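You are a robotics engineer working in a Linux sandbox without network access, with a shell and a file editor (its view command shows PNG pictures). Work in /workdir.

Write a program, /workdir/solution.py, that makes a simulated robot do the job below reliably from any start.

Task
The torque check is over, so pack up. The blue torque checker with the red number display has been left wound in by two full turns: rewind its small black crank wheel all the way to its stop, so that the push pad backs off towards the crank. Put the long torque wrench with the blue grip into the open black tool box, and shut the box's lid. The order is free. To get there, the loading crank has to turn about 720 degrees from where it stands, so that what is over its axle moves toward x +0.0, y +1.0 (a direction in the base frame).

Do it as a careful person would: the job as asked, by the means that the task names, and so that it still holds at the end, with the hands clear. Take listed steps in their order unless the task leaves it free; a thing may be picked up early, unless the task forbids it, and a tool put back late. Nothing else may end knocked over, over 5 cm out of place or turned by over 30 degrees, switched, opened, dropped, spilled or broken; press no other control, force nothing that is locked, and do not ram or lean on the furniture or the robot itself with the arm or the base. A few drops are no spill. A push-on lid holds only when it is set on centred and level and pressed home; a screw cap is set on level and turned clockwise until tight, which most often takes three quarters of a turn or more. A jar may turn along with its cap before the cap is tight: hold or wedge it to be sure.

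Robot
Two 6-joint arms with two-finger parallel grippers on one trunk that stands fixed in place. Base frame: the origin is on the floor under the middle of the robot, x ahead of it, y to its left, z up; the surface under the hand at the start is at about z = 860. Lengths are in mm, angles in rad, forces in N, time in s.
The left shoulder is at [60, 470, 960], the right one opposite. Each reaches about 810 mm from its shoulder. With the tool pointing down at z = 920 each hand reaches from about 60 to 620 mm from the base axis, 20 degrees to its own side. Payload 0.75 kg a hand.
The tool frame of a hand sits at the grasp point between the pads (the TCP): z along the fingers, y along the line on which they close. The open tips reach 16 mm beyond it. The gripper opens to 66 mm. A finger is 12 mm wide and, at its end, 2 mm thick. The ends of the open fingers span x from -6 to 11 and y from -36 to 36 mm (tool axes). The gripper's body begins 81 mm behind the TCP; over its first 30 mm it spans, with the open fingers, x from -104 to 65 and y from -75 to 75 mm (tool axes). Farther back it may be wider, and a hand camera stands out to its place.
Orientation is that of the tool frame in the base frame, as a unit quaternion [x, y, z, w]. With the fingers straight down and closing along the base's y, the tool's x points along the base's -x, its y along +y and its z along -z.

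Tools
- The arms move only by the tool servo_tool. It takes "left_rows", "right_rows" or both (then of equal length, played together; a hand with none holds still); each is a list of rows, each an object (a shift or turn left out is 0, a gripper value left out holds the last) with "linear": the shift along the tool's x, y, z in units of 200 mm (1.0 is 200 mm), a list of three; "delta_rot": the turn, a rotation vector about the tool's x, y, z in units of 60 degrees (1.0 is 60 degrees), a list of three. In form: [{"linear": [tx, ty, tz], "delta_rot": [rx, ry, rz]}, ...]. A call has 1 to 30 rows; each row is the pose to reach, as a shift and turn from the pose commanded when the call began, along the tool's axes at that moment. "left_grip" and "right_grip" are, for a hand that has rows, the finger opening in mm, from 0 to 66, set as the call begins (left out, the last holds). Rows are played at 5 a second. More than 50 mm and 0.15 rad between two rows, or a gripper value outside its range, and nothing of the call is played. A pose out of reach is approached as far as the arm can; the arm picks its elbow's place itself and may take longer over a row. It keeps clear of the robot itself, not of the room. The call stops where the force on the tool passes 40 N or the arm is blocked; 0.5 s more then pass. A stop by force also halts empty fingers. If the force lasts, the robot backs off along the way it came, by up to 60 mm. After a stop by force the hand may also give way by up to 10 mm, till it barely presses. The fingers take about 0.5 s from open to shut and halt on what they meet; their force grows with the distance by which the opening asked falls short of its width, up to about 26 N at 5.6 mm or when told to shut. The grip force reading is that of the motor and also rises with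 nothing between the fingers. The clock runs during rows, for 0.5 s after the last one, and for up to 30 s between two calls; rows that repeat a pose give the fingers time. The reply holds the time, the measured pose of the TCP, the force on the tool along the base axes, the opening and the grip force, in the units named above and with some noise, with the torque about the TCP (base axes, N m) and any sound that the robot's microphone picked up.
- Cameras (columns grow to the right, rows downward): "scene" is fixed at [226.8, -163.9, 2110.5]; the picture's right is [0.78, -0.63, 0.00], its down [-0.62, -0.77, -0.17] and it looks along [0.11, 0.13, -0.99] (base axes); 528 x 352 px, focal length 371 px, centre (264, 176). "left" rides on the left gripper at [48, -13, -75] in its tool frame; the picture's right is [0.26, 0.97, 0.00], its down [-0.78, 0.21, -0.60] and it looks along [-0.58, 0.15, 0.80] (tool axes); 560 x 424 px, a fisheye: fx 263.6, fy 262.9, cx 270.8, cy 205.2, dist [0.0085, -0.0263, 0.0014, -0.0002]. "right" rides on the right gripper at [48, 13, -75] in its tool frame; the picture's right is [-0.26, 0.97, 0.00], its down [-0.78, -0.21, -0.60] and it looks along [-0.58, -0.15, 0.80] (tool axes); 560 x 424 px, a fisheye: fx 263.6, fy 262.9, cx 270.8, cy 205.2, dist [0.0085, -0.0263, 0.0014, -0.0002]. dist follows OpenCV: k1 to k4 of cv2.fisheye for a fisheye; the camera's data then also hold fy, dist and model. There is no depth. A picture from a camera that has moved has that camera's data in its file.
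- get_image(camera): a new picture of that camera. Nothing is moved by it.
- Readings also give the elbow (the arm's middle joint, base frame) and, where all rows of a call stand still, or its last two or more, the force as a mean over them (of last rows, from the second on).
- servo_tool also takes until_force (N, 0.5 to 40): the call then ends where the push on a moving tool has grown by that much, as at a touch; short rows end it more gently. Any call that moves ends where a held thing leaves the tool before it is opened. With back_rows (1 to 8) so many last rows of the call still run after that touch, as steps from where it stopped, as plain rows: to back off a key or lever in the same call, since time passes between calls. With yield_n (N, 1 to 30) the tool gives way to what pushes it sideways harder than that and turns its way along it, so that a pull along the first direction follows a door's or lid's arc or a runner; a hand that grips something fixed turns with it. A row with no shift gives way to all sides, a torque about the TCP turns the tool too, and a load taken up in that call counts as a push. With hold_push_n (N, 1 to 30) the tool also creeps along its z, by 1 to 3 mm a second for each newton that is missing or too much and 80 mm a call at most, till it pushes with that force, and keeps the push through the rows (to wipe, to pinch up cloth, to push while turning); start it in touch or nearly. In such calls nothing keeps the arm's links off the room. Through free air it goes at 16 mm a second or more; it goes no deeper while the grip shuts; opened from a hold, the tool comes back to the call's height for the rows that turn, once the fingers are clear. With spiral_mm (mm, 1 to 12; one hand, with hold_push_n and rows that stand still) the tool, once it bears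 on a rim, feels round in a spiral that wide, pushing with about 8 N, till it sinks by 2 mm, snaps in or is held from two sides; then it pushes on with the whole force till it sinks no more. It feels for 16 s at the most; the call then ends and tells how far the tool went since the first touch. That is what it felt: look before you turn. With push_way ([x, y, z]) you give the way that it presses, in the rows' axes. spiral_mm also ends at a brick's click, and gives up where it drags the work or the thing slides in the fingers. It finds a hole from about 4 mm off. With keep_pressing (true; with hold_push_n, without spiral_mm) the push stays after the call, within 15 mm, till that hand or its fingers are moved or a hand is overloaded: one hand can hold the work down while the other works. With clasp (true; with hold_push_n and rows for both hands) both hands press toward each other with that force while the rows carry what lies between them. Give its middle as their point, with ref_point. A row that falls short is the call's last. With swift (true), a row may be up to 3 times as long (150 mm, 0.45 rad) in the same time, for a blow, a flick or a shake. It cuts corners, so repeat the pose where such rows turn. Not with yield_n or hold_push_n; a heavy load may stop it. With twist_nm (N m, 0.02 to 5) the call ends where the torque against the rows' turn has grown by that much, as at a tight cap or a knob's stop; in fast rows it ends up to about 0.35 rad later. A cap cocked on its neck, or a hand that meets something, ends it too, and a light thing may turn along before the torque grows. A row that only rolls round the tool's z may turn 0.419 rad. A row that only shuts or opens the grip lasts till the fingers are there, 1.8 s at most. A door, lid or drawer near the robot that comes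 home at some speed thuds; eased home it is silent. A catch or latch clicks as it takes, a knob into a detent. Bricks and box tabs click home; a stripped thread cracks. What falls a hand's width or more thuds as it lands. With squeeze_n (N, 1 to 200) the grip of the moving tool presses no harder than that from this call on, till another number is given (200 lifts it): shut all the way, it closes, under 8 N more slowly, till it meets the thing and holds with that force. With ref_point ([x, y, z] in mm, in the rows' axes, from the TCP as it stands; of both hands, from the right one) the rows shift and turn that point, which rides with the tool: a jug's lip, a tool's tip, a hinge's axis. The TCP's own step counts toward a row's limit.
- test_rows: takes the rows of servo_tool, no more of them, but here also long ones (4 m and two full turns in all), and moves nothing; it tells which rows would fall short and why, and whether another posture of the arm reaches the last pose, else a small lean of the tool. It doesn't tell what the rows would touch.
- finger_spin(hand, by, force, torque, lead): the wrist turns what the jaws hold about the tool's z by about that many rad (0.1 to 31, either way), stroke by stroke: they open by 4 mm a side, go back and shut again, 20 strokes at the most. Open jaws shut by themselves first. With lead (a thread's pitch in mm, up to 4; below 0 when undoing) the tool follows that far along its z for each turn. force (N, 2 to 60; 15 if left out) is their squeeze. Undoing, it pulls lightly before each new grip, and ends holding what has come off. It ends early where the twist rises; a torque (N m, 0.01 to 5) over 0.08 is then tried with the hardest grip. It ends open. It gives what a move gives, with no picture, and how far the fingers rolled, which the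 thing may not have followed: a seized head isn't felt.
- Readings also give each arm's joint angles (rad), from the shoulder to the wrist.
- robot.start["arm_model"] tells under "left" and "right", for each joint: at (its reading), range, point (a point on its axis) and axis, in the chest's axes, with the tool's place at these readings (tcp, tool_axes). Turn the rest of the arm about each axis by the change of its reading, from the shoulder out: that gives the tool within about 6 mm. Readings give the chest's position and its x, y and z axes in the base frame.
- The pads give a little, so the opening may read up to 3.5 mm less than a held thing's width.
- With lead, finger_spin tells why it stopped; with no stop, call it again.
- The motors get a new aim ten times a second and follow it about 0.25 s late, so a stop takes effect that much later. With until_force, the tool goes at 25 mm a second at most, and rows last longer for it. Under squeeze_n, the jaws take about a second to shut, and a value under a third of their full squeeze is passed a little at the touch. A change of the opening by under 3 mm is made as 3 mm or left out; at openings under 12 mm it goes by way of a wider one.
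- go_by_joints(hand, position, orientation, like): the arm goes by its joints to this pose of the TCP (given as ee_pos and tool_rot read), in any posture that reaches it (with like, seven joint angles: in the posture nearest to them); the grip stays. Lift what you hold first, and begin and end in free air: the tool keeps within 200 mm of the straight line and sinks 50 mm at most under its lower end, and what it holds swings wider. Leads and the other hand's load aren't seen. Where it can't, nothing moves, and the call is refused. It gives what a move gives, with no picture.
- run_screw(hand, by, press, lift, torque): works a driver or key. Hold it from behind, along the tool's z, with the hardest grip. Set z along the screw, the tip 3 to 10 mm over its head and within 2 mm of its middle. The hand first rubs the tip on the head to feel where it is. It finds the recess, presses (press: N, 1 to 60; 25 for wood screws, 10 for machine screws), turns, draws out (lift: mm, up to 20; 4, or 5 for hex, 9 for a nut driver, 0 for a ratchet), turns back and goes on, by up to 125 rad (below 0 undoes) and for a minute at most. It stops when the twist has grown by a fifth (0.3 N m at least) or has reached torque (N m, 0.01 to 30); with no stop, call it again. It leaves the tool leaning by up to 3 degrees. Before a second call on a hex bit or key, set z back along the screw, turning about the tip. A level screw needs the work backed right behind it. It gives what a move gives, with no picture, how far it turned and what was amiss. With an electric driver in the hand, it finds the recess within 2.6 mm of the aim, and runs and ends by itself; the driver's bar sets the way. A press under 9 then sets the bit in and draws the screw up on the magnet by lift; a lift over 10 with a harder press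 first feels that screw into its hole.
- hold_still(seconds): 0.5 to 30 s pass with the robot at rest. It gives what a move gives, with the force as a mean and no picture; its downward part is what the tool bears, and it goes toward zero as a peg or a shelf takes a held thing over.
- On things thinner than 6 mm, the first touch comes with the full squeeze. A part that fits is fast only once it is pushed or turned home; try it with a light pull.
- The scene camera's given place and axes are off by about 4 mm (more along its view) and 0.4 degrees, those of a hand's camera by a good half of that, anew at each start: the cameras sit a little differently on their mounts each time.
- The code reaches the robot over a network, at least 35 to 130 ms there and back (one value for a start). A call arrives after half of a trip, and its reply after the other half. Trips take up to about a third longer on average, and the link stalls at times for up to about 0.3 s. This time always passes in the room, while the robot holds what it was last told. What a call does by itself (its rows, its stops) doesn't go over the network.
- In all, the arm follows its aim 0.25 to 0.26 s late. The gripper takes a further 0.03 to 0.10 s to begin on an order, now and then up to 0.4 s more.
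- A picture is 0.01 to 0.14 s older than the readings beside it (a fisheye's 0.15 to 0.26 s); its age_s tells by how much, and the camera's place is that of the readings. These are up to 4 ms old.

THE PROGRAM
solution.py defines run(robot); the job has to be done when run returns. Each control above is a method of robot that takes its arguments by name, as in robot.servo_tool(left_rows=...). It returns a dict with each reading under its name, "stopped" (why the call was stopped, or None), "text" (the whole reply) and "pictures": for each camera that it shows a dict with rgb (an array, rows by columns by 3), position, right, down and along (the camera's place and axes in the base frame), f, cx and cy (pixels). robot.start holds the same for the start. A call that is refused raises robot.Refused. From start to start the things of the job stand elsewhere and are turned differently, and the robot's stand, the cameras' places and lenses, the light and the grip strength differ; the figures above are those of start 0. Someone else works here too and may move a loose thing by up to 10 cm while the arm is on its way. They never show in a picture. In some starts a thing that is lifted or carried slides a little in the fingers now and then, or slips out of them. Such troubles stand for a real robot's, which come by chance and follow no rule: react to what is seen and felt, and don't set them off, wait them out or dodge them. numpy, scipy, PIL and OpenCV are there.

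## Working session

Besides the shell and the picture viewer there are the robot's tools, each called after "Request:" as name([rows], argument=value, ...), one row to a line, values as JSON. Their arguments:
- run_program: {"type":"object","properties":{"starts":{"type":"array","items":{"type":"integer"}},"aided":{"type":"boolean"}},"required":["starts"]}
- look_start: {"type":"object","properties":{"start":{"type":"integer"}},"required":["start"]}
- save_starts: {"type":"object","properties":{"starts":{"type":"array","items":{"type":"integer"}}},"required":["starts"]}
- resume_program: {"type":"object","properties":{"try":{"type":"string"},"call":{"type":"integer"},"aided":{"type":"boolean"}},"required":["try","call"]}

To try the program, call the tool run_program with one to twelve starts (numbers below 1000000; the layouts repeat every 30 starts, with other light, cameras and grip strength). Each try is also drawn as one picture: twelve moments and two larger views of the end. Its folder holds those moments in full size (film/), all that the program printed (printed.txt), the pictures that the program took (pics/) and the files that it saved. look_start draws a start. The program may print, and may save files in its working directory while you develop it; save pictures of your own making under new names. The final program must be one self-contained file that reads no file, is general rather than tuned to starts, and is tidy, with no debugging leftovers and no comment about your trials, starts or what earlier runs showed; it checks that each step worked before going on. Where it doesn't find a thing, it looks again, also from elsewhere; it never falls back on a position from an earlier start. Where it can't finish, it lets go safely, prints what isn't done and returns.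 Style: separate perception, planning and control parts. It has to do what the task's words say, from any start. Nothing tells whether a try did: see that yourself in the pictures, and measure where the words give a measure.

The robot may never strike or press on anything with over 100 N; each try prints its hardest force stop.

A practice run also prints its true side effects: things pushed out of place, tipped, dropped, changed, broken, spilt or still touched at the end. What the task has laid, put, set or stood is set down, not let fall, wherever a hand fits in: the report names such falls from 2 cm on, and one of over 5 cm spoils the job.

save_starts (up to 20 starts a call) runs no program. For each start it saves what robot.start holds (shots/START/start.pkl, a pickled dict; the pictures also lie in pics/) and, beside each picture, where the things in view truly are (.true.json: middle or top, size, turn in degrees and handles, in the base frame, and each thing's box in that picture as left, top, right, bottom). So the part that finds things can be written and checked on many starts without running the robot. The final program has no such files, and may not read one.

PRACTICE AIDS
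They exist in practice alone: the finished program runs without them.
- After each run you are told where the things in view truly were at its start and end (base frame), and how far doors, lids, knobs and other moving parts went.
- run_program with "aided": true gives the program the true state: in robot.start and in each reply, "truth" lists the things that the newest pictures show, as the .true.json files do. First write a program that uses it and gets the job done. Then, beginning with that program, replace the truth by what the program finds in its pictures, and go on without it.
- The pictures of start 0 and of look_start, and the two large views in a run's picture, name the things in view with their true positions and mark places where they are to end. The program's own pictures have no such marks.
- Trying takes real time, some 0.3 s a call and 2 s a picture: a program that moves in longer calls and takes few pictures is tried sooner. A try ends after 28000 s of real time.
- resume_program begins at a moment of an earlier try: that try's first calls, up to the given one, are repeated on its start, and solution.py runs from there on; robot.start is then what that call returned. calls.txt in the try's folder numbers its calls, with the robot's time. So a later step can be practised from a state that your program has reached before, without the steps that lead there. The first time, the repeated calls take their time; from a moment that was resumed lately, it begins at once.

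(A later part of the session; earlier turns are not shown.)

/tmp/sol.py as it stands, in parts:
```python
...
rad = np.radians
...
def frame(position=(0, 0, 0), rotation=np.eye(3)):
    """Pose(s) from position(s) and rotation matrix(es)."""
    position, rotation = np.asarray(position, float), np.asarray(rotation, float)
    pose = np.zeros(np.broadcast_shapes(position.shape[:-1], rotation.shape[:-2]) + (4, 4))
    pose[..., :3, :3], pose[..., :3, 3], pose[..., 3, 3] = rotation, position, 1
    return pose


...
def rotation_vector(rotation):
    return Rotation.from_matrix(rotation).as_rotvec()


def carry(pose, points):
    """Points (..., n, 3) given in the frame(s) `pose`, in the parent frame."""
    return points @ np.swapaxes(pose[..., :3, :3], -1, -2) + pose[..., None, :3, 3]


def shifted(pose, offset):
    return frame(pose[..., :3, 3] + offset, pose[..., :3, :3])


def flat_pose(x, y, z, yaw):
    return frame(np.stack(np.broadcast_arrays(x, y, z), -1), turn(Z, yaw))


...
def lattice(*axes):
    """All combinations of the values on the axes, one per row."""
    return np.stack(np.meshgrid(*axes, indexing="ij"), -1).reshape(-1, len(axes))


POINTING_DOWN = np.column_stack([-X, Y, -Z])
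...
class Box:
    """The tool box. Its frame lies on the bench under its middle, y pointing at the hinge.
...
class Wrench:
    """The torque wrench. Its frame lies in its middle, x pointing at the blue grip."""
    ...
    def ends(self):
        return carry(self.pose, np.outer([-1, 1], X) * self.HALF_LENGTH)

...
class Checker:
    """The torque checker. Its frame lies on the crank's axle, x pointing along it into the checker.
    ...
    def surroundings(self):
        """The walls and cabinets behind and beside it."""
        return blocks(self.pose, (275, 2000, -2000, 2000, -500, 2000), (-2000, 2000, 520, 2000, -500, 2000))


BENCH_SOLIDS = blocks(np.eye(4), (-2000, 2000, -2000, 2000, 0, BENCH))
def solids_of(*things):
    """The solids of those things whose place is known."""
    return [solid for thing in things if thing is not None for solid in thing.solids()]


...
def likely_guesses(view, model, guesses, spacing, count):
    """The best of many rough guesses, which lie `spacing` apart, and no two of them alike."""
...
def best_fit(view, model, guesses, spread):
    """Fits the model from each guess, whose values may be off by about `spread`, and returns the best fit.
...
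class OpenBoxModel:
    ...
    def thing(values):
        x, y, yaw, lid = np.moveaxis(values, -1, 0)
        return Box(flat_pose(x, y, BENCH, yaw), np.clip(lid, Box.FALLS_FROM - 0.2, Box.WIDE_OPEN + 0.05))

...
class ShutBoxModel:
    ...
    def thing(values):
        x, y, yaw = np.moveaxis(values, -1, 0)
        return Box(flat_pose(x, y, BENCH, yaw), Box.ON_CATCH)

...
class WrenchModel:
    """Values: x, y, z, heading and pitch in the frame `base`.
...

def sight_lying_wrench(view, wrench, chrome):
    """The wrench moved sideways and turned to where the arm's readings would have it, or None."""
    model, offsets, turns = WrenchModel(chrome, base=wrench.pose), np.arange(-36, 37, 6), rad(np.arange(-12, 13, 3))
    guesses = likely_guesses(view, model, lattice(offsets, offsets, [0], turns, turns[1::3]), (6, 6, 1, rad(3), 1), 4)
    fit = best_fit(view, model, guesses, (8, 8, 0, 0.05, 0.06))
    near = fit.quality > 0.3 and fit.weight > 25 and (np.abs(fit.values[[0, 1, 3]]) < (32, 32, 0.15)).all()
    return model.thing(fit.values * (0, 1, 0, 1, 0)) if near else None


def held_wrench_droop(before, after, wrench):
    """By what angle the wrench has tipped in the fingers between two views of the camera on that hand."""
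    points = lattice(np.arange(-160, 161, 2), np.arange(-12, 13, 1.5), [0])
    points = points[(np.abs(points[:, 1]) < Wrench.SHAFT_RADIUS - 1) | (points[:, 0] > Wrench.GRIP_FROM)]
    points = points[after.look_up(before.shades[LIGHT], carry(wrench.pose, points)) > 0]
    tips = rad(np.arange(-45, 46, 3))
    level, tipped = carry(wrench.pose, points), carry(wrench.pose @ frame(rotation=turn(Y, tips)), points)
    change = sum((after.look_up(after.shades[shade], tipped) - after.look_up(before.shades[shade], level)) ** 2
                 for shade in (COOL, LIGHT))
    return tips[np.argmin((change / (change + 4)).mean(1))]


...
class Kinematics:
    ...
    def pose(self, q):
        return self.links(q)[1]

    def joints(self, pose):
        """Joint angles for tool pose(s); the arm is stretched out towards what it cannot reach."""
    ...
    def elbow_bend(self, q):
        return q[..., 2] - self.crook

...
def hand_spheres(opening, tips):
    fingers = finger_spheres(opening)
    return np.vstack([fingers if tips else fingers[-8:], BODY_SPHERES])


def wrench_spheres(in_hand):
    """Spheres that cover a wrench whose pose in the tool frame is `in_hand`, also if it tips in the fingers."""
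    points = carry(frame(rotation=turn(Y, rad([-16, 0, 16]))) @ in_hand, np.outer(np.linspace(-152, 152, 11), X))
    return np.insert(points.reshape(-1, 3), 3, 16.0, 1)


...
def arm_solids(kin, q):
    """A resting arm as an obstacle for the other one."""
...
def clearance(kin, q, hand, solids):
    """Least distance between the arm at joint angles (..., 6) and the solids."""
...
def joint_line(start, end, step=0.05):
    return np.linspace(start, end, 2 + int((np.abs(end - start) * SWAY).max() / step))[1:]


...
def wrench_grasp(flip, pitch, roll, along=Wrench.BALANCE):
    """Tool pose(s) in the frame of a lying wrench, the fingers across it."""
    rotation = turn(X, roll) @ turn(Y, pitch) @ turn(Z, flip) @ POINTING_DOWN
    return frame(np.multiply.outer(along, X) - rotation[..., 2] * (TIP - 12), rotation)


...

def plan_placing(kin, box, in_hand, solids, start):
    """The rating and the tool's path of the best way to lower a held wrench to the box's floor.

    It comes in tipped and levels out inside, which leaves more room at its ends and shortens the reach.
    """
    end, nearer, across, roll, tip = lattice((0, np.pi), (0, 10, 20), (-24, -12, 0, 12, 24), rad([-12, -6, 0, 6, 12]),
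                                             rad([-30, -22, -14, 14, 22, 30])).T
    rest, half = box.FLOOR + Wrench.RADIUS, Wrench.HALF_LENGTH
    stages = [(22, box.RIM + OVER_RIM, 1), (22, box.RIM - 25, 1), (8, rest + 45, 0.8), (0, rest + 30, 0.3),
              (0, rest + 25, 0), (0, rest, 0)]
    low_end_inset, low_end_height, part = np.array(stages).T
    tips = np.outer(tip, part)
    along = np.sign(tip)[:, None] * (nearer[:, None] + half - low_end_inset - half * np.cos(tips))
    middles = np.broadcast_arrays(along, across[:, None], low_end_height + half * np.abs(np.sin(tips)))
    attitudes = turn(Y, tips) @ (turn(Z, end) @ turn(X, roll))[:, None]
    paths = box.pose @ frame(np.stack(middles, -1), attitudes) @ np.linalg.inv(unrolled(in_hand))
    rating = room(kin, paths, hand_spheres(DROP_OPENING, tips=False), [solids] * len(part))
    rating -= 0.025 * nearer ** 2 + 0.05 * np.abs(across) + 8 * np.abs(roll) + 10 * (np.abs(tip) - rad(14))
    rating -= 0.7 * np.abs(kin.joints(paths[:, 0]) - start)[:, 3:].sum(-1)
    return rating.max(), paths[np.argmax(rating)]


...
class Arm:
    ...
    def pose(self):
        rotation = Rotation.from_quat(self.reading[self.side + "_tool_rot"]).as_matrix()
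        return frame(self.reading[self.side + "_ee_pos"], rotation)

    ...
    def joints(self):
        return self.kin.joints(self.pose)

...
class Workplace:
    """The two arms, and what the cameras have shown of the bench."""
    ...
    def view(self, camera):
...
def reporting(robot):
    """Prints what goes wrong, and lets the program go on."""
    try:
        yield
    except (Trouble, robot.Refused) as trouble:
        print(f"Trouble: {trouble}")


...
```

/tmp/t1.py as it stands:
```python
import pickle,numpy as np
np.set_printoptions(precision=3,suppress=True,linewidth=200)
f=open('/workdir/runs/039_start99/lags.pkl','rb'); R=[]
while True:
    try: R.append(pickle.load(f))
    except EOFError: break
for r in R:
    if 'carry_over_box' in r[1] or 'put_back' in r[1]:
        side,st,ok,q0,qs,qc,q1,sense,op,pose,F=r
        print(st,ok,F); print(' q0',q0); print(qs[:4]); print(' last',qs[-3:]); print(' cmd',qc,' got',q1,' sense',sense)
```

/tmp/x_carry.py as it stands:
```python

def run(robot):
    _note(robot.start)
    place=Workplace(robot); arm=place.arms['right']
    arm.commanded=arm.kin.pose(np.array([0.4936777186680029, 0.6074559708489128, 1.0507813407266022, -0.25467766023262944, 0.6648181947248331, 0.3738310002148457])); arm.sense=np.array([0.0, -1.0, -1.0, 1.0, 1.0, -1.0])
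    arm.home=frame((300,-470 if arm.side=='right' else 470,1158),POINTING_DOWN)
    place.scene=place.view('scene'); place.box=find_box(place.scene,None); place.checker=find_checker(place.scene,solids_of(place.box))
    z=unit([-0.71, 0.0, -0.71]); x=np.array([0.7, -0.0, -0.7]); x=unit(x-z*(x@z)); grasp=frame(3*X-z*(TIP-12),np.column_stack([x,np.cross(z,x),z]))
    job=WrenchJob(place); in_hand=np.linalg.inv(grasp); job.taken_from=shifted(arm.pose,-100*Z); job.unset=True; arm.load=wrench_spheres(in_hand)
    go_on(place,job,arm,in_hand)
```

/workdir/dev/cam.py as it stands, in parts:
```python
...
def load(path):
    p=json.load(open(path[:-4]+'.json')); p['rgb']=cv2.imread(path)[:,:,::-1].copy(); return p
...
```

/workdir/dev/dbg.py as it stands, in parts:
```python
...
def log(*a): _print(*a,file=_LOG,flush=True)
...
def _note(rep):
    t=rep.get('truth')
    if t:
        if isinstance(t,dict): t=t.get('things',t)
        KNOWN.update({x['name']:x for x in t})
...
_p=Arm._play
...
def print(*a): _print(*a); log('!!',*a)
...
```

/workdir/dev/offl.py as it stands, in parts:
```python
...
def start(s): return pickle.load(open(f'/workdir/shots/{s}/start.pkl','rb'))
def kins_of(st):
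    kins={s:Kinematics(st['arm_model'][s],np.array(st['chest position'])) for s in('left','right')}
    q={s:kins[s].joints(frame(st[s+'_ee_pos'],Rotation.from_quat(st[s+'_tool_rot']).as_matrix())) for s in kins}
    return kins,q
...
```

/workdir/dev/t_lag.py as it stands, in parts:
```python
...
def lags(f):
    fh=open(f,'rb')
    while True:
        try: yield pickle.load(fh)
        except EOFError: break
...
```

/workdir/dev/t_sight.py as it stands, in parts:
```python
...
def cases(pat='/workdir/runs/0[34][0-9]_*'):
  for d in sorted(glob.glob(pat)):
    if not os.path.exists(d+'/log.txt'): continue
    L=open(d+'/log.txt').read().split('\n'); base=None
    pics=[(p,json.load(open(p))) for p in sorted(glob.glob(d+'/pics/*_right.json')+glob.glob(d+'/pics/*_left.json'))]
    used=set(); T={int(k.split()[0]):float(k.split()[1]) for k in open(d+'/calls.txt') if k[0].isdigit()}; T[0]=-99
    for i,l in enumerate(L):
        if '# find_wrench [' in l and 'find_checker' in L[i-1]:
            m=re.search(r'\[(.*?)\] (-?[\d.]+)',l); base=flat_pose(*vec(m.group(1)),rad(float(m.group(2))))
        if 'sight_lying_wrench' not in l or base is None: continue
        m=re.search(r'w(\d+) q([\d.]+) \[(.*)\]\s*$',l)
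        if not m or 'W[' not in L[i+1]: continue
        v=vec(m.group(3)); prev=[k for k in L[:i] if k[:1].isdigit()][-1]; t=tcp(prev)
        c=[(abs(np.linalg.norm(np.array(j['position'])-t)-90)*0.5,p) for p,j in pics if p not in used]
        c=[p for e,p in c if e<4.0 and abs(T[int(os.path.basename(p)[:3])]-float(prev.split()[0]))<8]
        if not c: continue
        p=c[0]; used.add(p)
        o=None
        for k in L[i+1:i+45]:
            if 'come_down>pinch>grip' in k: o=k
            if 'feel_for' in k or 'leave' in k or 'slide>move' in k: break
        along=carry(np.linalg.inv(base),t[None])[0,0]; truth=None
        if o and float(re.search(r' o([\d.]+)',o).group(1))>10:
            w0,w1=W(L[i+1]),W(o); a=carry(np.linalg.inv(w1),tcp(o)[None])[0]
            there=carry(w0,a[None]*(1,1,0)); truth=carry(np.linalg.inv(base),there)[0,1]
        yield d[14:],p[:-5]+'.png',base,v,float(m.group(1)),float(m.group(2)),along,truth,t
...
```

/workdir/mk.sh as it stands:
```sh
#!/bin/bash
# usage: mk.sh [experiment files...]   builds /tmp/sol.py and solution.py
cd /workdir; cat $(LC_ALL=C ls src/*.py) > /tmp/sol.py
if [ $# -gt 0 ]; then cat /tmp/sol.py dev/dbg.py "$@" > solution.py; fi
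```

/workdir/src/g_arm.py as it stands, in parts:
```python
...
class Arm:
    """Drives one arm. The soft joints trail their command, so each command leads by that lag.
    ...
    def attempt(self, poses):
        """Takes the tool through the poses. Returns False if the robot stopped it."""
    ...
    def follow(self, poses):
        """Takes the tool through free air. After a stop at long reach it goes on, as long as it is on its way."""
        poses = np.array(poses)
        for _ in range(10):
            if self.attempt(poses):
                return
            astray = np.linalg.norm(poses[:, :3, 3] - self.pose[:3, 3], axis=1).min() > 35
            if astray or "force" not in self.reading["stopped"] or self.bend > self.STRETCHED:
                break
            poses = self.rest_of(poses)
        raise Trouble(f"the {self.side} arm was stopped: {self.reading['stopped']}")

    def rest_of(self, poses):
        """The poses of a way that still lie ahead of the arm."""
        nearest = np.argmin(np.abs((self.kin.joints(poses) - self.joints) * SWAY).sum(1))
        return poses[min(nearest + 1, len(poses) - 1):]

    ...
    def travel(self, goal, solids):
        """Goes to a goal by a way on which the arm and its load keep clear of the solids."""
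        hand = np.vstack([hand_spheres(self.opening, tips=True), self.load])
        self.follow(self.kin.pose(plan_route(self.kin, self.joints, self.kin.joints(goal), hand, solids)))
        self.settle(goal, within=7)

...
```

```bash
cd /workdir/dev; python - <<'E'
s=open('t_sight.py').read()
a=s.index("    pics=["); b=s.index("    for i,l in enumerate(L):")
s=s[:a]+"""    pics=[p for p in sorted(glob.glob(d+'/pics/*_right.json')+glob.glob(d+'/pics/*_left.json')) if os.path.exists(d+'/pics/%03d_scene.png'%(int(os.path.basename(p)[:3])-1))]
"""+s[b:]
a=s.index("        c=[(abs"); b=s.index("        o=None")
s=s[:a]+"""        c=[p for p in pics if abs(np.linalg.norm(np.array(json.load(open(p))['position'])-t)-90)<6]
        if not c: print('no pic',d); continue
        p=c[0]; pics=pics[pics.index(p)+1:]
"""+s[b:]
open('t_sight.py','w').write(s)
E
python t_sight.py
```

```text
031_start15 q0.36 along  -38 eye [  9. -36. 128.] v [-48.14  -9.03  -0.06  -0.13]  old -7/-0.06 new -9/-0.03 truth -12
031_start5 q0.54 along    7 eye [ 94. -14.  71.] v [-15.01   0.02  -0.     0.01]  old 0/-0.00 new -0/-0.00 truth -7
031_start9 q0.49 along    0 eye [ 49.  26. 131.] v [-5.47  6.82 -0.1  -0.1 ]  old 7/-0.10 new 6/-0.12 truth 17
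031_start9 q0.37 along    6 eye [ 91. -10.  80.] v [12.47 20.29 -0.13 -0.17]  old 19/-0.13 new 21/-0.08 truth 29
032_start33 q0.53 along    1 eye [ 28.  10. 144.] v [-8.95 -3.46 -0.02  0.04]  old -3/-0.02 new -4/-0.02 truth 3
037_start60 q0.47 along    2 eye [-45.  -1. 133.] v [6.5  2.39 0.01 0.15]  old 2/0.01 new 2/0.01 truth -3
037_start68 q0.47 along   40 eye [ -9.  47. 117.] v [0.33 3.54 0.   0.02]  old 4/0.00 new 4/0.01 truth 9
037_start68 q0.41 along    6 eye [ 90. -13.  82.] v [-11.9    5.74   0.01  -0.01]  old 6/0.01 new 6/0.01 truth -1
037_start68 q0.49 along    6 eye [ 90. -14.  83.] v [0.49 6.14 0.02 0.01]  old 6/0.02 new 6/0.02 truth -1
037_start68 q0.50 along    6 eye [ 91. -12.  85.] v [1.65 5.22 0.02 0.  ]  old 5/0.02 new 5/0.02 truth -1
037_start72 q0.43 along    5 eye [  5.  13. 145.] v [-5.93 -5.79 -0.11 -0.01]  old -6/-0.11 new -7/-0.11 truth -5
038_start105 q0.35 along  -38 eye [ 10. -34. 128.] v [-37.13  -9.14  -0.05  -0.12]  old -7/-0.05 new -9/-0.03 truth -12
038_start65 q0.53 along    5 eye [ 90. -15.  80.] v [-14.87   7.58   0.01   0.01]  old 8/0.01 new 8/0.01 truth 1
038_start68 q0.48 along    6 eye [ 90. -13.  81.] v [4.83 5.82 0.02 0.01]  old 6/0.02 new 6/0.02 truth -1
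038_start69 q0.44 along  139 eye [187.  12. 136.] v [ 1.82 15.08 -0.22  0.18]  old -16/-0.22 new -10/-0.18 truth None
038_start69 q0.73 along  141 eye [ 94.  37. 122.] v [11.72 15.4  -0.18  0.04]  old -10/-0.18 new -7/-0.17 truth 1
038_start69 q0.43 along    6 eye [ 92. -11.  84.] v [21.3   5.97 -0.14 -0.11]  old 5/-0.14 new 8/-0.13 truth 19
038_start76 q0.23 along    0 eye [-75.  26.  99.] v [  4.46 -44.96  -0.25   0.23]  old -45/-0.25 new -45/-0.10 truth None
039_start102 q0.47 along    6 eye [  5.  12. 144.] v [ 5.16  5.97 -0.12  0.17]  old 5/-0.12 new 6/-0.11 truth 9
039_start95 q0.59 along    7 eye [ 93. -18.  74.] v [-8.13  0.89 -0.01  0.03]  old 1/-0.01 new 1/-0.02 truth -5
039_start99 q0.34 along    6 eye [ 90. -10.  82.] v [-22.04  24.82  -0.16  -0.3 ]  old 24/-0.16 new 23/-0.05 truth None
039_start99 q0.35 along    6 eye [ 91. -11.  84.] v [-19.05  25.56  -0.16  -0.3 ]  old 25/-0.16 new 25/-0.04 truth None
039_start99 q0.35 along    6 eye [ 92. -11.  80.] v [ 6.17 22.33 -0.11 -0.18]  old 22/-0.11 new 22/-0.04 truth 32
72 [4.43 4.12] [13.55 10.79]
```

```bash
cd /workdir; python - <<'E'
s=open('src/cd_finders.py').read()
a=s.index("def sight_lying_wrench"); b=s.index("def held_wrench_droop")
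s=s[:a]+'''def sight_lying_wrench(view, wrench, chrome):
    """The wrench moved sideways and turned to where the arm's readings would have it, or None.

    The picture tells little of its distance, so it is put where the plane of sight cuts its known height.
    """
    model, offsets, turns = WrenchModel(chrome, base=wrench.pose), np.arange(-36, 37, 6), rad(np.arange(-12, 13, 3))
    guesses = likely_guesses(view, model, lattice(offsets, offsets, [0], turns, turns[1::3]), (6, 6, 1, rad(3), 1), 4)
    fit = best_fit(view, model, guesses, (8, 8, 0, 0.05, 0.06))
    eye, head, grip = carry(np.linalg.inv(wrench.pose), np.vstack([view.pose[:3, 3], model.thing(fit.values).ends()]))
    normal = np.cross(head - eye, grip - eye)
    aside, turned = np.array([normal @ eye, -normal[0]]) / normal[1]
    near = fit.quality > 0.3 and fit.weight > 20 and abs(aside) < 42 and abs(turned) < 0.2
    return Wrench(wrench.pose @ flat_pose(0, aside, 0, turned)) if near else None


'''+s[b:]
open('src/cd_finders.py','w').write(s)
E
./mk.sh; cat > dev/t_pl9.py <<'E'
from offl import *
import sol,inspect
st=start(99); kins,q=kins_of(st); kin=kins['right']
box=Box(flat_pose(377.1,177.7,860,rad(83.1)),rad(105)); ch=Checker(flat_pose(467,434,915,0))
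solids=BENCH_SOLIDS+ch.surroundings()+solids_of(box,ch)+arm_solids(kins['left'],q['left'])
src=inspect.getsource(plan_placing).replace("return rating.max(), paths[np.argmax(rating)]","return rating,paths,np.column_stack([end,nearer,across,np.degrees(roll),np.degrees(tip)])")
ns=dict(vars(sol)); exec(src,ns)
for pitch in (40,-40):
  g=wrench_grasp(np.pi,rad(pitch),0.)
  if g[0,2]<0: break
print(g[:3,2])
for slide in (0,-15):
    ih=np.linalg.inv(g); ih=shifted(ih,slide*ih[:3,0])
    r,p,par=ns['plan_placing'](kin,box,ih,solids,np.array([0.914,0.273,1.66,-0.791,0.9,1.482]))
    order=np.argsort(-r); seen=set()
    for k in order:
        key=(par[k,0],par[k,4])
        if key in seen or r[k]<-40: continue
        seen.add(key); Q=kin.joints(p[k])
        print('%.1f'%r[k],par[k],'e',kin.elbow_bend(Q),'sh',Q[:,1],'wr',Q[:,4],'gap',clearance(kin,Q,hand_spheres(30,False),solids).round())
E
cd dev; python t_pl9.py
```

```text
[-0.64  0.   -0.77]
-4.1 [  3.14  10.   -12.    12.   -22.  ] e [0.49 0.74 0.82 0.67 0.5  0.55] sh [0.75 0.74 0.75 0.86 0.96 0.98] wr [0.65 0.43 0.4  0.6  0.77 0.7 ] gap [80. 55. 26. 20. 20. 17.]
-5.4 [  3.14  10.   -12.    12.   -30.  ] e [0.71 0.9  0.95 0.73 0.5  0.55] sh [0.63 0.66 0.69 0.83 0.96 0.98] wr [0.44 0.29 0.29 0.54 0.77 0.7 ] gap [86. 61. 30. 20. 20. 17.]
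-32.0 [  3.14  20.    12.    12.   -14.  ] e [0.45 0.71 0.84 0.78 0.7  0.73] sh [0.76 0.75 0.74 0.8  0.86 0.89] wr [0.78 0.54 0.47 0.57 0.67 0.61] gap [57. 33.  1. -4. -4. -4.]
5.4 [  3.14  10.     0.     0.   -22.  ] e [0.56 0.79 0.87 0.72 0.57 0.61] sh [0.71 0.72 0.73 0.83 0.93 0.95] wr [0.74 0.56 0.54 0.69 0.84 0.78] gap [90. 61. 31. 23. 23. 21.]
3.7 [  3.14  10.     0.     0.   -30.  ] e [0.76 0.94 0.98 0.78 0.57 0.61] sh [0.61 0.64 0.68 0.8  0.93 0.95] wr [0.58 0.47 0.47 0.64 0.84 0.78] gap [87. 59. 35. 23. 23. 21.]
-9.6 [  3.14  20.     0.     6.   -14.  ] e [0.5  0.75 0.87 0.81 0.73 0.76] sh [0.74 0.73 0.73 0.79 0.84 0.87] wr [0.82 0.6  0.53 0.63 0.71 0.65] gap [84. 46. 19. 15. 15. 15.]
```

```bash
cd /workdir/dev; cat > t_phantom.py <<'E'
from offl import *
import glob
st=start(99); kins,_=kins_of(st)
def jac(kin,q):
    T=kin.pose(q); J=np.zeros((6,6))
    for i in range(6):
        d=np.zeros(6); d[i]=1e-4; U=kin.pose(q+d)
        J[:3,i]=(U[:3,3]-T[:3,3])/1e-4/1000; J[3:,i]=rotation_vector(U[:3,:3]@T[:3,:3].T)/1e-4
    return J
for d in sorted(glob.glob('/workdir/runs/03[89]_*')):
    f=open(d+'/lags.pkl','rb'); A=[];b=[]
    while True:
        try: side,stk,ok,q0,qs,qc,q1,sense,op,pose,F=pickle.load(f)
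        except EOFError: break
        if side!='right' or not ok or 'travel' not in stk or np.abs(sense[:3]).min()<1: continue
        loaded='carry_over_box' in stk
        M=np.linalg.inv(jac(kins[side],q1)).T[:3]
        A.append(np.column_stack([-M*sense,loaded*np.array([0,0,-1.])])); b.append(F)
    A=np.vstack(A); b=np.hstack(b); c=np.linalg.solve(A.T@A+np.diag([0,0,0,3,3,3,0])*3,A.T@b)
    print(d[14:],len(b)//3,c,(A@c-b).std().round(1))
q=np.array([1.045,0.756,0.668,0.326,0.654,-0.587]); print(np.linalg.inv(jac(kins['right'],q)).T[:3])
E
python t_phantom.py
```

```text
038_start105 11 [0.3  2.22 1.71 0.23 0.47 0.07 2.23] 0.9
038_start65 8 [0.27 1.86 1.93 0.42 0.46 0.16 2.99] 1.2
038_start68 7 [ 0.28  1.93  1.97  0.02  0.52 -0.02  2.36] 1.2
038_start69 7 [0.19 1.82 1.93 0.07 0.39 0.04 1.66] 0.6
038_start76 11 [ 0.19  1.97  1.62 -0.06  0.37  0.    4.31] 0.7
038_start78 5 [ 0.12  2.1   1.56  0.13 -0.03 -0.1   1.52] 1.1
038_start93 5 [0.27 1.79 1.63 0.13 0.57 0.15 3.12] 0.7
038_start98 5 [ 0.21  2.16  2.03 -0.32  0.26 -0.06  1.55] 0.5
039_start102 5 [ 0.28  2.    2.16 -0.29  0.38  0.01  2.63] 0.6
039_start125 7 [ 0.42  1.74  2.03  0.41  0.33 -0.32  1.83] 1.0
039_start61 5 [ 0.17  2.6   1.3  -0.15  0.1   0.18  4.18] 0.8
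039_start62 3 [ 0.28  2.12  1.9  -0.24  0.47  0.01  3.02] 0.4
039_start67 7 [ 0.2   2.04  2.05 -0.1   0.28  0.06  6.26] 0.7
039_start74 8 [0.25 1.49 1.88 0.14 0.78 0.07 8.72] 2.8
039_start95 6 [0.32 1.94 2.09 0.27 0.01 0.11 1.69] 1.3
039_start99 9 [ 0.49  1.89  1.36 -0.55  0.42 -0.31  3.01] 2.2
[[ -1.58   3.57  -6.57   0.92   3.34  -0.86]
 [  0.92   6.15 -11.32  -3.42   4.6    4.14]
 [  0.     1.05  -5.3   -1.78   4.03   2.24]]
```

```bash
cd /workdir; cat mk.sh; cat dev/x_back.py; cat dev/none.py
```

```text
#!/bin/bash
# usage: mk.sh [experiment files...]   builds /tmp/sol.py and solution.py
cd /workdir; cat $(LC_ALL=C ls src/*.py) > /tmp/sol.py
if [ $# -gt 0 ]; then cat /tmp/sol.py dev/dbg.py "$@" > solution.py; fi
def go_on(place,job,arm,in_hand):
    path=job.carry_over_box(arm,in_hand)
    place.travel(arm,shifted(job.taken_from,LOOK_HEIGHT*Z))
    path=job.carry_over_box(arm,in_hand)
    way=pose_way(path[:-1],12,0.04); arm.follow(way[1:])
    with reporting(place.robot): arm.back_out(way)
    place.travel(arm,shifted(job.taken_from,LOOK_HEIGHT*Z))
    job.lay_in_box(arm,job.carry_over_box(arm,in_hand))
    place.go_home(arm)
```

```bash
cd /workdir; cat dev/mk_carry.py; grep -n "arm_model" dev/*.py | head; python -c "
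import pickle; s=pickle.load(open('shots/99/start.pkl','rb')); print(s.keys()); print(s['arm_model']['right'])"
```

```text
# usage: mk_carry.py RUN_DIR  -> writes /tmp/x_carry.py that goes on after the (first) lift; prints the call to resume from
import sys,re,pickle,numpy as np
d='/workdir/runs/'+sys.argv[1]; f=open(d+'/lags.pkl','rb'); R=[]
try:
    while 1: R.append(pickle.load(f))
except EOFError: pass
r=[r for r in R if 'lift' in r[1]][0]
L=open(d+'/log.txt').read().split('\n'); k=[i for i,l in enumerate(L) if 'lift>move' in l][0]
pk=[l for l in L[:k] if 'plan_pick' in l][-1]; z,x=[np.array(v.split(),float) for v in re.findall(r'\[(.*?)\]',pk)]
t=float(L[k].split()[0]); call=[l.split()[0] for l in open(d+'/calls.txt') if len(l.split())>3 and l.split()[3]=='servo_tool' and abs(float(l.split()[1])-t)<=0.55][-1]
print(call,t)
open('/tmp/x_carry.py','w').write(f'''
def run(robot):
    _note(robot.start)
    place=Workplace(robot); arm=place.arms[{r[0]!r}]
    arm.commanded=arm.kin.pose(np.array({r[5].tolist()})); arm.sense=np.array({r[7].tolist()})
    arm.home=frame((300,-470 if arm.side=='right' else 470,1158),POINTING_DOWN)
    place.scene=place.view('scene'); place.box=find_box(place.scene,None); place.checker=find_checker(place.scene,solids_of(place.box))
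    z=unit({z.tolist()}); x=np.array({x.tolist()}); x=unit(x-z*(x@z)); grasp=frame(3*X-z*(TIP-12),np.column_stack([x,np.cross(z,x),z]))
    job=WrenchJob(place); in_hand=np.linalg.inv(grasp); job.taken_from=shifted(arm.pose,-100*Z); job.unset=True; arm.load=wrench_spheres(in_hand)
    go_on(place,job,arm,in_hand)
''')
dev/offl.py:14:    kins={s:Kinematics(st['arm_model'][s],np.array(st['chest position'])) for s in('left','right')}
dict_keys(['stopped', 'text', 'time_s', 'left_ee_pos', 'left_tool_rot', 'left_force', 'left_torque', 'left_opening', 'left_grasp_force', 'left_joint angles', 'left_elbow', 'right_ee_pos', 'right_tool_rot', 'right_force', 'right_torque', 'right_opening', 'right_grasp_force', 'right_joint angles', 'right_elbow', 'chest position', 'chest axes', 'pictures', 'arm_model'])
{'at': [-0.00244, -0.3358, 0.0, 1.58424, 0.00227, 1.90119, 0.0014], 'range': [[-3.05433, 3.05433], [-1.81514, 1.22173], [0.0, 0.0], [0.03491, 3.10669], [-3.05433, 3.05433], [-1.8326, 2.19911], [-3.05433, 3.05433]], 'point': [[60.0, -470.0, -48.0], [60.0, -470.0, 0.0], [60.0, -470.0, 0.0], [17.4, -469.9, 302.9], [207.1, -470.4, 366.2], [301.9, -470.6, 397.9], [301.1, -470.4, 293.1]], 'axis': [[0.0, 0.0, 1.0], [0.0025, 1.0, 0.0], [0.0, 0.0, 0.0], [0.0025, 1.0, 0.0], [0.9485, -0.0024, 0.3167], [0.0018, 1.0, 0.0022], [-0.0081, 0.0022, -1.0]], 'slides': [False, False, False, False, False, False, False], 'tcp': [300.4, -470.2, 198.1], 'tool_axes': [[-1.0, 0.004, 0.0073], [0.004, 1.0, 0.0022], [-0.0073, 0.0022, -1.0]]}
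```

```bash
cd /workdir; cp -r src old/src_v039; python - <<'E'
s=open('src/g_arm.py').read()
s=s.replace('''        poses = np.array(poses)
        for _ in range(10):
            if self.attempt(poses):
                return
''','''        poses = np.array(poses)
        for stops in range(10):
            if self.attempt(self.in_stairs(poses) if stops or self.is_loaded else poses):
                return
''')
s=s.replace('''    def rest_of(self, poses):''','''    def in_stairs(self, poses):
        """The way with steps put in, so that at long reach shoulder and elbow only ever rise or sink together."""
        q = self.kin.joints(np.array([self.pose, *poses]))
        crests, change = (q[:-1] + q[1:]) / 2, np.diff(q, axis=0)
        crests[:, 1:3] -= np.abs(change[:, 1:3]) / 2 + 0.004
        needed = (self.kin.elbow_bend(crests) < self.NEARLY_STRAIGHT) & (change[:, 1] * change[:, 2] < 0)
        return np.insert(poses, np.flatnonzero(needed), self.kin.pose(crests)[needed], 0)

    def rest_of(self, poses):''')
open('src/g_arm.py','w').write(s)
E
cat > /tmp/x_st.py <<'E'

def run(robot):
    _note(robot.start)
    place=Workplace(robot); arm=place.arms['right']
    arm.commanded=arm.kin.pose(np.array([1.042,0.731,0.671,0.35,0.636,-0.601])); arm.sense=np.array([-1.,1,-1,1,-1,-1])
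    arm.home=frame((300,-470,1158),POINTING_DOWN)
    place.box=Box(flat_pose(377.1,177.7,860,rad(83.1)),rad(105)); place.checker=Checker(flat_pose(467,434,915,0))
    grasp=wrench_grasp(np.pi,rad(40),0.)
    if grasp[0,2]>0: grasp=wrench_grasp(np.pi,rad(-40),0.)
    in_hand=np.linalg.inv(grasp); arm.load=wrench_spheres(in_hand)
    far=arm.pose; near=arm.kin.pose(np.array([0.914,0.273,1.66,-0.791,0.9,1.482]))
    Arm.ROWS_PER_CALL=30
    with reporting(robot):
        place.travel(arm,near)
        place.travel(arm,far)
        q=arm.joints; q[1]+=0.05; q[2]-=0.12
        log('straighter')
        arm.follow(arm.kin.pose(joint_line(arm.joints,q)))
        q[1]-=0.25; q[2]+=0.5
        log('back')
        arm.follow(arm.kin.pose(joint_line(arm.joints,q)))
E
./mk.sh /tmp/x_st.py
```

```text
(no output)
```

Request:
resume_program(try="039_start99", call=136, aided=true)

```text
start 99: the program ran to its end; ended at 264 s after 4 calls; force stops 4, the hardest at 40 N; side effects: wrench is still touched; wrench does not stay where it was left; picture: runs/040_start99/film.png
truly, at the start (base frame, mm): loading crank middle [458.0, 420.0, 919.0], turned to 720.0 degrees (shut 0.0, open 1080.0); torque wrench middle [441.0, -108.0, 873.0], turned 177.0 degrees; tool box middle [383.0, 160.0, 921.0], turned 82.0 degrees; tool box lid middle [210.0, 183.0, 1077.0], turned to 105.0 degrees (shut 0.0, open 105.0); torque checker push pad middle [574.0, 420.0, 919.0], slid to -0.0 (shut 0.0, open 26.0); red rag middle [403.0, -701.0, 861.0], its own corners [[274.0, -638.0, 861.0], [336.0, -825.0, 862.0], [525.0, -763.0, 861.0], [463.0, -576.0, 861.0]], 100% lying open; tool battery middle [500.0, -238.0, 892.0], turned -90.0 degrees
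truly, at the end (base frame, mm): loading crank middle [458.0, 420.0, 919.0], turned to 720.0 degrees (shut 0.0, open 1080.0); torque wrench middle [396.0, 189.0, 1077.0], turned -101.0 degrees; tool box middle [385.0, 165.0, 922.0], turned 83.0 degrees; tool box lid middle [211.0, 186.0, 1077.0], turned to 105.0 degrees (shut 0.0, open 105.0); battery charger power switch middle [496.0, -2.0, 888.0], turned to 0.0 degrees (shut 0.0, open 90.0); torque checker push pad middle [574.0, 420.0, 919.0], slid to -0.0 (shut 0.0, open 26.0)
truly, parts that move: loading crank turns from 0 (shut) to 1080 (open) degrees: 720 at the start, 720 to 720 on the way, 720 at the end; tool box lid turns from 0 (shut) to 105 (open) degrees: 105 at the start, 105 to 105 on the way, 105 at the end; torque checker push pad slides from 0 (shut) to 26 (open) mm: -0 at the start, -0 to -0 on the way, -0 at the end; battery charger power switch turns from 0 (shut) to 90 (open) degrees: 0 at the start, 0 to 0 on the way, 0 at the end; thirty millimetre black bolt drawer slides from 0 (shut) to 126 (open) mm: 0 at the start, 0 to 0 on the way, 0 at the end; twelve millimetre black bolt drawer slides from 0 (shut) to 126 (open) mm: 0 at the start, 0 to 0 on the way, 0 at the end; twelve millimetre brass bolt drawer slides from 0 (shut) to 126 (open) mm: 0 at the start, 0 to 0 on the way, 0 at the end; thirty millimetre stainless bolt drawer slides from 0 (shut) to 126 (open) mm: 0 at the start, 0 to 0 on the way, 0 at the end
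Trouble: the right arm was stopped: stopped in row 6 (right hand): the force on the tool passed its limit at 40 N (the readings are from after the stop); the commanded pose is now the measured one
```

```bash
cd /workdir; cut -c1-420 runs/040_start99/log.txt; sed -i 's#039_start99#040_start99#; s#if .carry_over_box. in r\[1\] or .put_back. in r\[1\]#if 1#' /tmp/t1.py; python /tmp/t1.py | head -40; cat runs/040_start99/printed.txt | head
```

```text
259 r travel>travel 94 [ 395.2  168.4 1084.8] o15.6 F [ -9 -16  -8] e0.48  W[387, 193, 1076] -98/23 p13 B[385, 165] 83 L105.0 stopped in row 7 (right hand): the force on the tool passed its limit at 40 N (the reading
261 r travel>travel 92 [ 398.9  166.9 1087.2] o15.6 F [-12 -18  -8] e0.47  W[391, 191, 1079] -99/23 p13 B[385, 165] 83 L105.0 stopped in row 8 (right hand): the force on the tool passed its limit at 40 N (the reading
263 r travel>travel 88 [ 402.   166.  1087.6] o15.6 F [4 7 1] e0.47  W[394, 191, 1080] -100/23 p13 B[385, 165] 83 L105.0 stopped in row 6 (right hand): the force on the tool passed its limit at 40 N (the reading
264 r travel>travel 85 [ 403.2  164.3 1085.2] o15.6 F [-11 -16  -7] e0.48  W[396, 189, 1077] -101/23 p13 B[385, 165] 83 L105.0 stopped in row 6 (right hand): the force on the tool passed its limit at 40 N (the reading
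!! Trouble: the right arm was stopped: stopped in row 6 (right hand): the force on the tool passed its limit at 40 N (the readings are from after the stop); the commanded pose is now the measured one
['<module>', 'run', 'travel', 'travel', 'follow'] False [ -9.2 -16.1  -7.6]
 q0 [ 1.046  0.755  0.67   0.323  0.653 -0.586]
[[ 1.046  0.713  0.666  0.284  0.644 -0.544]
 [ 1.047  0.717  0.718  0.245  0.635 -0.502]
 [ 1.047  0.675  0.714  0.207  0.625 -0.459]
 [ 1.048  0.679  0.765  0.168  0.616 -0.417]]
 last [[ 0.916  0.296  1.566 -0.717  0.865  1.296]
 [ 0.915  0.285  1.613 -0.754  0.883  1.389]
 [ 0.914  0.273  1.66  -0.791  0.9    1.482]]
 cmd [ 1.045  0.759  0.672  0.253  0.651 -0.529]  got [ 1.045  0.759  0.672  0.253  0.651 -0.529]  sense [0. 0. 0. 0. 0. 0.]
['<module>', 'run', 'travel', 'travel', 'follow'] False [-11.7 -17.6  -8.1]
 q0 [ 1.045  0.759  0.672  0.253  0.651 -0.529]
[[ 1.047  0.675  0.668  0.211  0.633 -0.473]
 [ 1.048  0.679  0.765  0.168  0.616 -0.417]
 [ 1.049  0.636  0.761  0.129  0.607 -0.375]
 [ 1.049  0.64   0.813  0.091  0.597 -0.333]]
 last [[ 0.916  0.296  1.566 -0.717  0.865  1.296]
 [ 0.915  0.285  1.613 -0.754  0.883  1.389]
 [ 0.914  0.273  1.66  -0.791  0.9    1.482]]
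 cmd [ 1.045  0.758  0.668  0.221  0.647 -0.481]  got [ 1.045  0.758  0.668  0.221  0.647 -0.481]  sense [0. 0. 0. 0. 0. 0.]
['<module>', 'run', 'travel', 'travel', 'follow'] False [3.8 7.4 0.9]
 q0 [ 1.045  0.758  0.668  0.221  0.647 -0.481]
[[ 1.047  0.636  0.664  0.156  0.622 -0.407]
 [ 1.049  0.64   0.813  0.091  0.597 -0.333]
 [ 1.05   0.598  0.809  0.052  0.588 -0.291]
 [ 1.05   0.602  0.861  0.013  0.579 -0.249]]
 last [[ 0.916  0.296  1.566 -0.717  0.865  1.296]
 [ 0.915  0.285  1.613 -0.754  0.883  1.389]
 [ 0.914  0.273  1.66  -0.791  0.9    1.482]]
 cmd [ 1.045  0.758  0.668  0.195  0.639 -0.457]  got [ 1.045  0.758  0.668  0.195  0.639 -0.457]  sense [0. 0. 0. 0. 0. 0.]
['<module>', 'run', 'travel', 'travel', 'follow'] False [-11.1 -16.2  -7.3]
 q0 [ 1.045  0.758  0.668  0.195  0.639 -0.457]
[[ 1.048  0.598  0.664  0.104  0.609 -0.353]
 [ 1.05   0.602  0.861  0.013  0.579 -0.249]
 [ 1.051  0.56   0.857 -0.025  0.569 -0.207]
 [ 1.051  0.564  0.908 -0.064  0.56  -0.165]]
 last [[ 0.916  0.296  1.566 -0.717  0.865  1.296]
 [ 0.915  0.285  1.613 -0.754  0.883  1.389]
 [ 0.914  0.273  1.66  -0.791  0.9    1.482]]
 cmd [ 1.046  0.755  0.677  0.178  0.641 -0.438]  got [ 1.046  0.755  0.677  0.178  0.641 -0.438]  sense [0. 0. 0. 0. 0. 0.]
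Trouble: the right arm was stopped: stopped in row 6 (right hand): the force on the tool passed its limit at 40 N (the readings are from after the stop); the commanded pose is now the measured one
```

```bash
cd /workdir; cat > /tmp/x_st.py <<'E'

def run(robot):
    _note(robot.start)
    place=Workplace(robot); arm=place.arms['right']
    q=np.array([1.042,0.731,0.671,0.35,0.636,-0.601]); arm.commanded=arm.kin.pose(q)
    def step(d,n=1):
        q=arm.kin.joints(arm.commanded)
        ok=_p(arm,[arm.kin.pose(q+np.array([0,*d,0,0,0])*k) for k in range(1,n+1)])
        R=arm.reading; F=np.array(R['right_force'])
        log(d,n,ok,np.array2string(arm.kin.joints(arm.commanded)[1:3],precision=3),np.array2string(arm.joints[1:3],precision=3),np.array(R['right_joint angles'])[[1,3]].tolist(),F,'%.0f'%np.linalg.norm(F),R['right_torque'],(R['stopped'] or '')[:18])
    for k in range(8): step((-0.01,0))
    for k in range(3): step((-0.01,0),4)
    for k in range(5): step((0.01,0))
    for k in range(6): step((0,0.01))
    for k in range(3): step((0,0.016),4)
E
./mk.sh /tmp/x_st.py
```

```text
(no output)
```

Request:
resume_program(try="039_start99", call=136)

```text
start 99: the program ran to its end; ended at 281 s after 25 calls; force stops 2, the hardest at 40 N; side effects: wrench is still touched; tool box is still touched; picture: runs/041_start99/film.png
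truly, at the start (base frame, mm): loading crank middle [458.0, 420.0, 919.0], turned to 720.0 degrees (shut 0.0, open 1080.0); torque wrench middle [441.0, -108.0, 873.0], turned 177.0 degrees; tool box middle [383.0, 160.0, 921.0], turned 82.0 degrees; tool box lid middle [210.0, 183.0, 1077.0], turned to 105.0 degrees (shut 0.0, open 105.0); torque checker push pad middle [574.0, 420.0, 919.0], slid to -0.0 (shut 0.0, open 26.0); red rag middle [403.0, -701.0, 861.0], its own corners [[274.0, -638.0, 861.0], [336.0, -825.0, 862.0], [525.0, -763.0, 861.0], [463.0, -576.0, 861.0]], 100% lying open; tool battery middle [500.0, -238.0, 892.0], turned -90.0 degrees
truly, at the end (base frame, mm): loading crank middle [458.0, 420.0, 919.0], turned to 720.0 degrees (shut 0.0, open 1080.0); torque wrench middle [373.0, 168.0, 927.0], turned -96.0 degrees; tool box middle [384.0, 165.0, 922.0], turned 83.0 degrees; tool box lid middle [211.0, 186.0, 1077.0], turned to 105.0 degrees (shut 0.0, open 105.0); battery charger power switch middle [496.0, -2.0, 888.0], turned to 0.0 degrees (shut 0.0, open 90.0); torque checker push pad middle [574.0, 420.0, 919.0], slid to -0.0 (shut 0.0, open 26.0); tool battery middle [500.0, -238.0, 892.0], turned -90.0 degrees
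truly, parts that move: loading crank turns from 0 (shut) to 1080 (open) degrees: 720 at the start, 720 to 720 on the way, 720 at the end; tool box lid turns from 0 (shut) to 105 (open) degrees: 105 at the start, 105 to 105 on the way, 105 at the end; torque checker push pad slides from 0 (shut) to 26 (open) mm: -0 at the start, -0 to -0 on the way, -0 at the end; battery charger power switch turns from 0 (shut) to 90 (open) degrees: 0 at the start, 0 to 0 on the way, 0 at the end
```

```bash
cd /workdir; cat runs/041_start99/log.txt
```

```text
(-0.01, 0) 1 True [0.721 0.671] [0.76  0.662] [0.757, 0.665] [4.6 6.9 1.2] 8 [-0.34, 0.17, 0.1] 
(-0.01, 0) 1 True [0.711 0.671] [0.761 0.661] [0.759, 0.665] [10.7 17.1  2.1] 20 [-0.29, 0.26, 0.11] 
(-0.01, 0) 1 True [0.701 0.671] [0.757 0.667] [0.757, 0.667] [ -8.2 -12.1 -14.4] 21 [0.31, -0.02, -0.08] 
(-0.01, 0) 1 True [0.691 0.671] [0.757 0.67 ] [0.757, 0.668] [10.4 17.7 -3.5] 21 [0.07, 0.05, 0.04] 
(-0.01, 0) 1 True [0.681 0.671] [0.755 0.673] [0.757, 0.667] [19.2 32.2 -0.1] 37 [-0.45, 0.15, 0.1] 
(-0.01, 0) 1 True [0.671 0.671] [0.755 0.665] [0.756, 0.663] [  1.2   3.5 -14.3] 15 [0.26, -0.13, -0.1] 
(-0.01, 0) 1 True [0.661 0.671] [0.754 0.665] [0.756, 0.661] [14.  23.5 -6.5] 28 [-0.21, 0.01, 0.03] 
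(-0.01, 0) 1 True [0.651 0.671] [0.754 0.661] [0.754, 0.66] [  8.5  12.9 -14.3] 21 [0.28, -0.03, -0.07] 
(-0.01, 0) 4 False [0.756 0.662] [0.756 0.662] [0.756, 0.663] [-18.7 -28.8 -13.5] 37 [0.37, -0.07, -0.09] stopped in row 2 (
(-0.01, 0) 4 True [0.716 0.662] [0.757 0.658] [0.756, 0.66] [10.9 18.7 -2.4] 22 [-0.07, 0.03, -0.04] 
(-0.01, 0) 4 False [0.755 0.671] [0.755 0.671] [0.756, 0.668] [-16.8 -25.4 -11.6] 33 [0.26, -0.2, -0.12] stopped in row 3 (
(0.01, 0) 1 True [0.765 0.671] [0.765 0.668] [0.764, 0.668] [-15.5 -24.6 -10.8] 31 [0.27, -0.08, -0.06] 
(0.01, 0) 1 True [0.775 0.671] [0.775 0.666] [0.775, 0.668] [-13.4 -23.  -10. ] 28 [0.35, -0.05, -0.07] 
(0.01, 0) 1 True [0.785 0.671] [0.787 0.665] [0.787, 0.665] [-15.8 -26.  -10.9] 32 [0.26, -0.23, -0.1] 
(0.01, 0) 1 True [0.795 0.671] [0.8   0.661] [0.799, 0.663] [-19.4 -30.4 -13.4] 38 [0.32, -0.07, -0.08] 
(0.01, 0) 1 True [0.805 0.671] [0.816 0.653] [0.813, 0.656] [-18.9 -30.6 -12.8] 38 [0.32, -0.08, -0.07] 
(0, 0.01) 1 True [0.805 0.681] [0.816 0.666] [0.815, 0.668] [ -8.2 -13.   -5.1] 16 [0.19, -0.08, -0.06] 
(0, 0.01) 1 True [0.805 0.691] [0.817 0.674] [0.817, 0.677] [ 7.5 11.5  2.4] 14 [-0.42, 0.2, 0.13] 
(0, 0.01) 1 True [0.805 0.701] [0.816 0.685] [0.817, 0.684] [ 4.3  6.1 -0.7] 7 [0.11, 0.06, -0.03] 
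(0, 0.01) 1 True [0.805 0.711] [0.818 0.692] [0.817, 0.695] [5.6 9.9 0.5] 11 [0.19, -0.13, -0.08] 
(0, 0.01) 1 True [0.805 0.721] [0.818 0.702] [0.817, 0.702] [4.2 6.3 0.8] 8 [0.23, 0.0, -0.07] 
(0, 0.01) 1 True [0.805 0.731] [0.82  0.717] [0.819, 0.719] [5.5 9.5 2. ] 11 [-0.31, 0.19, 0.07] 
(0, 0.016) 4 True [0.805 0.795] [0.821 0.786] [0.822, 0.787] [ 6.7 10.  -1.8] 12 [0.2, 0.04, -0.06] 
(0, 0.016) 4 True [0.805 0.859] [0.823 0.848] [0.824, 0.848] [ 7.6 11.2 -2.2] 14 [-0.32, 0.25, 0.16] 
(0, 0.016) 4 True [0.805 0.923] [0.813 0.908] [0.813, 0.908] [10.4 12.4  1.7] 16 [-0.1, 0.51, 0.0] 
```

```bash
cd /workdir; python -c "
import cv2
im=cv2.imread('runs/039_start99/pics/159_scene.png')[40:260,110:380]
im=(255*(im/255.)**0.7).astype('uint8')
cv2.imwrite('/tmp/a.png',cv2.resize(im,None,fx=3.2,fy=3.2,interpolation=cv2.INTER_CUBIC))"; ls runs/040_start99/film runs/041_start99/film
```

```text
runs/040_start99/film:
00_0s.png
01_24s.png
02_41s.png
03_52s.png
04_85s.png
05_97s.png
06_127s.png
07_141s.png
08_179s.png
09_199s.png
10_234s.png
11_264s.png

runs/041_start99/film:
00_251s.png
01_251s.png
02_265s.png
03_265s.png
04_265s.png
05_265s.png
06_280s.png
07_280s.png
08_280s.png
09_280s.png
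10_281s.png
11_281s.png
```

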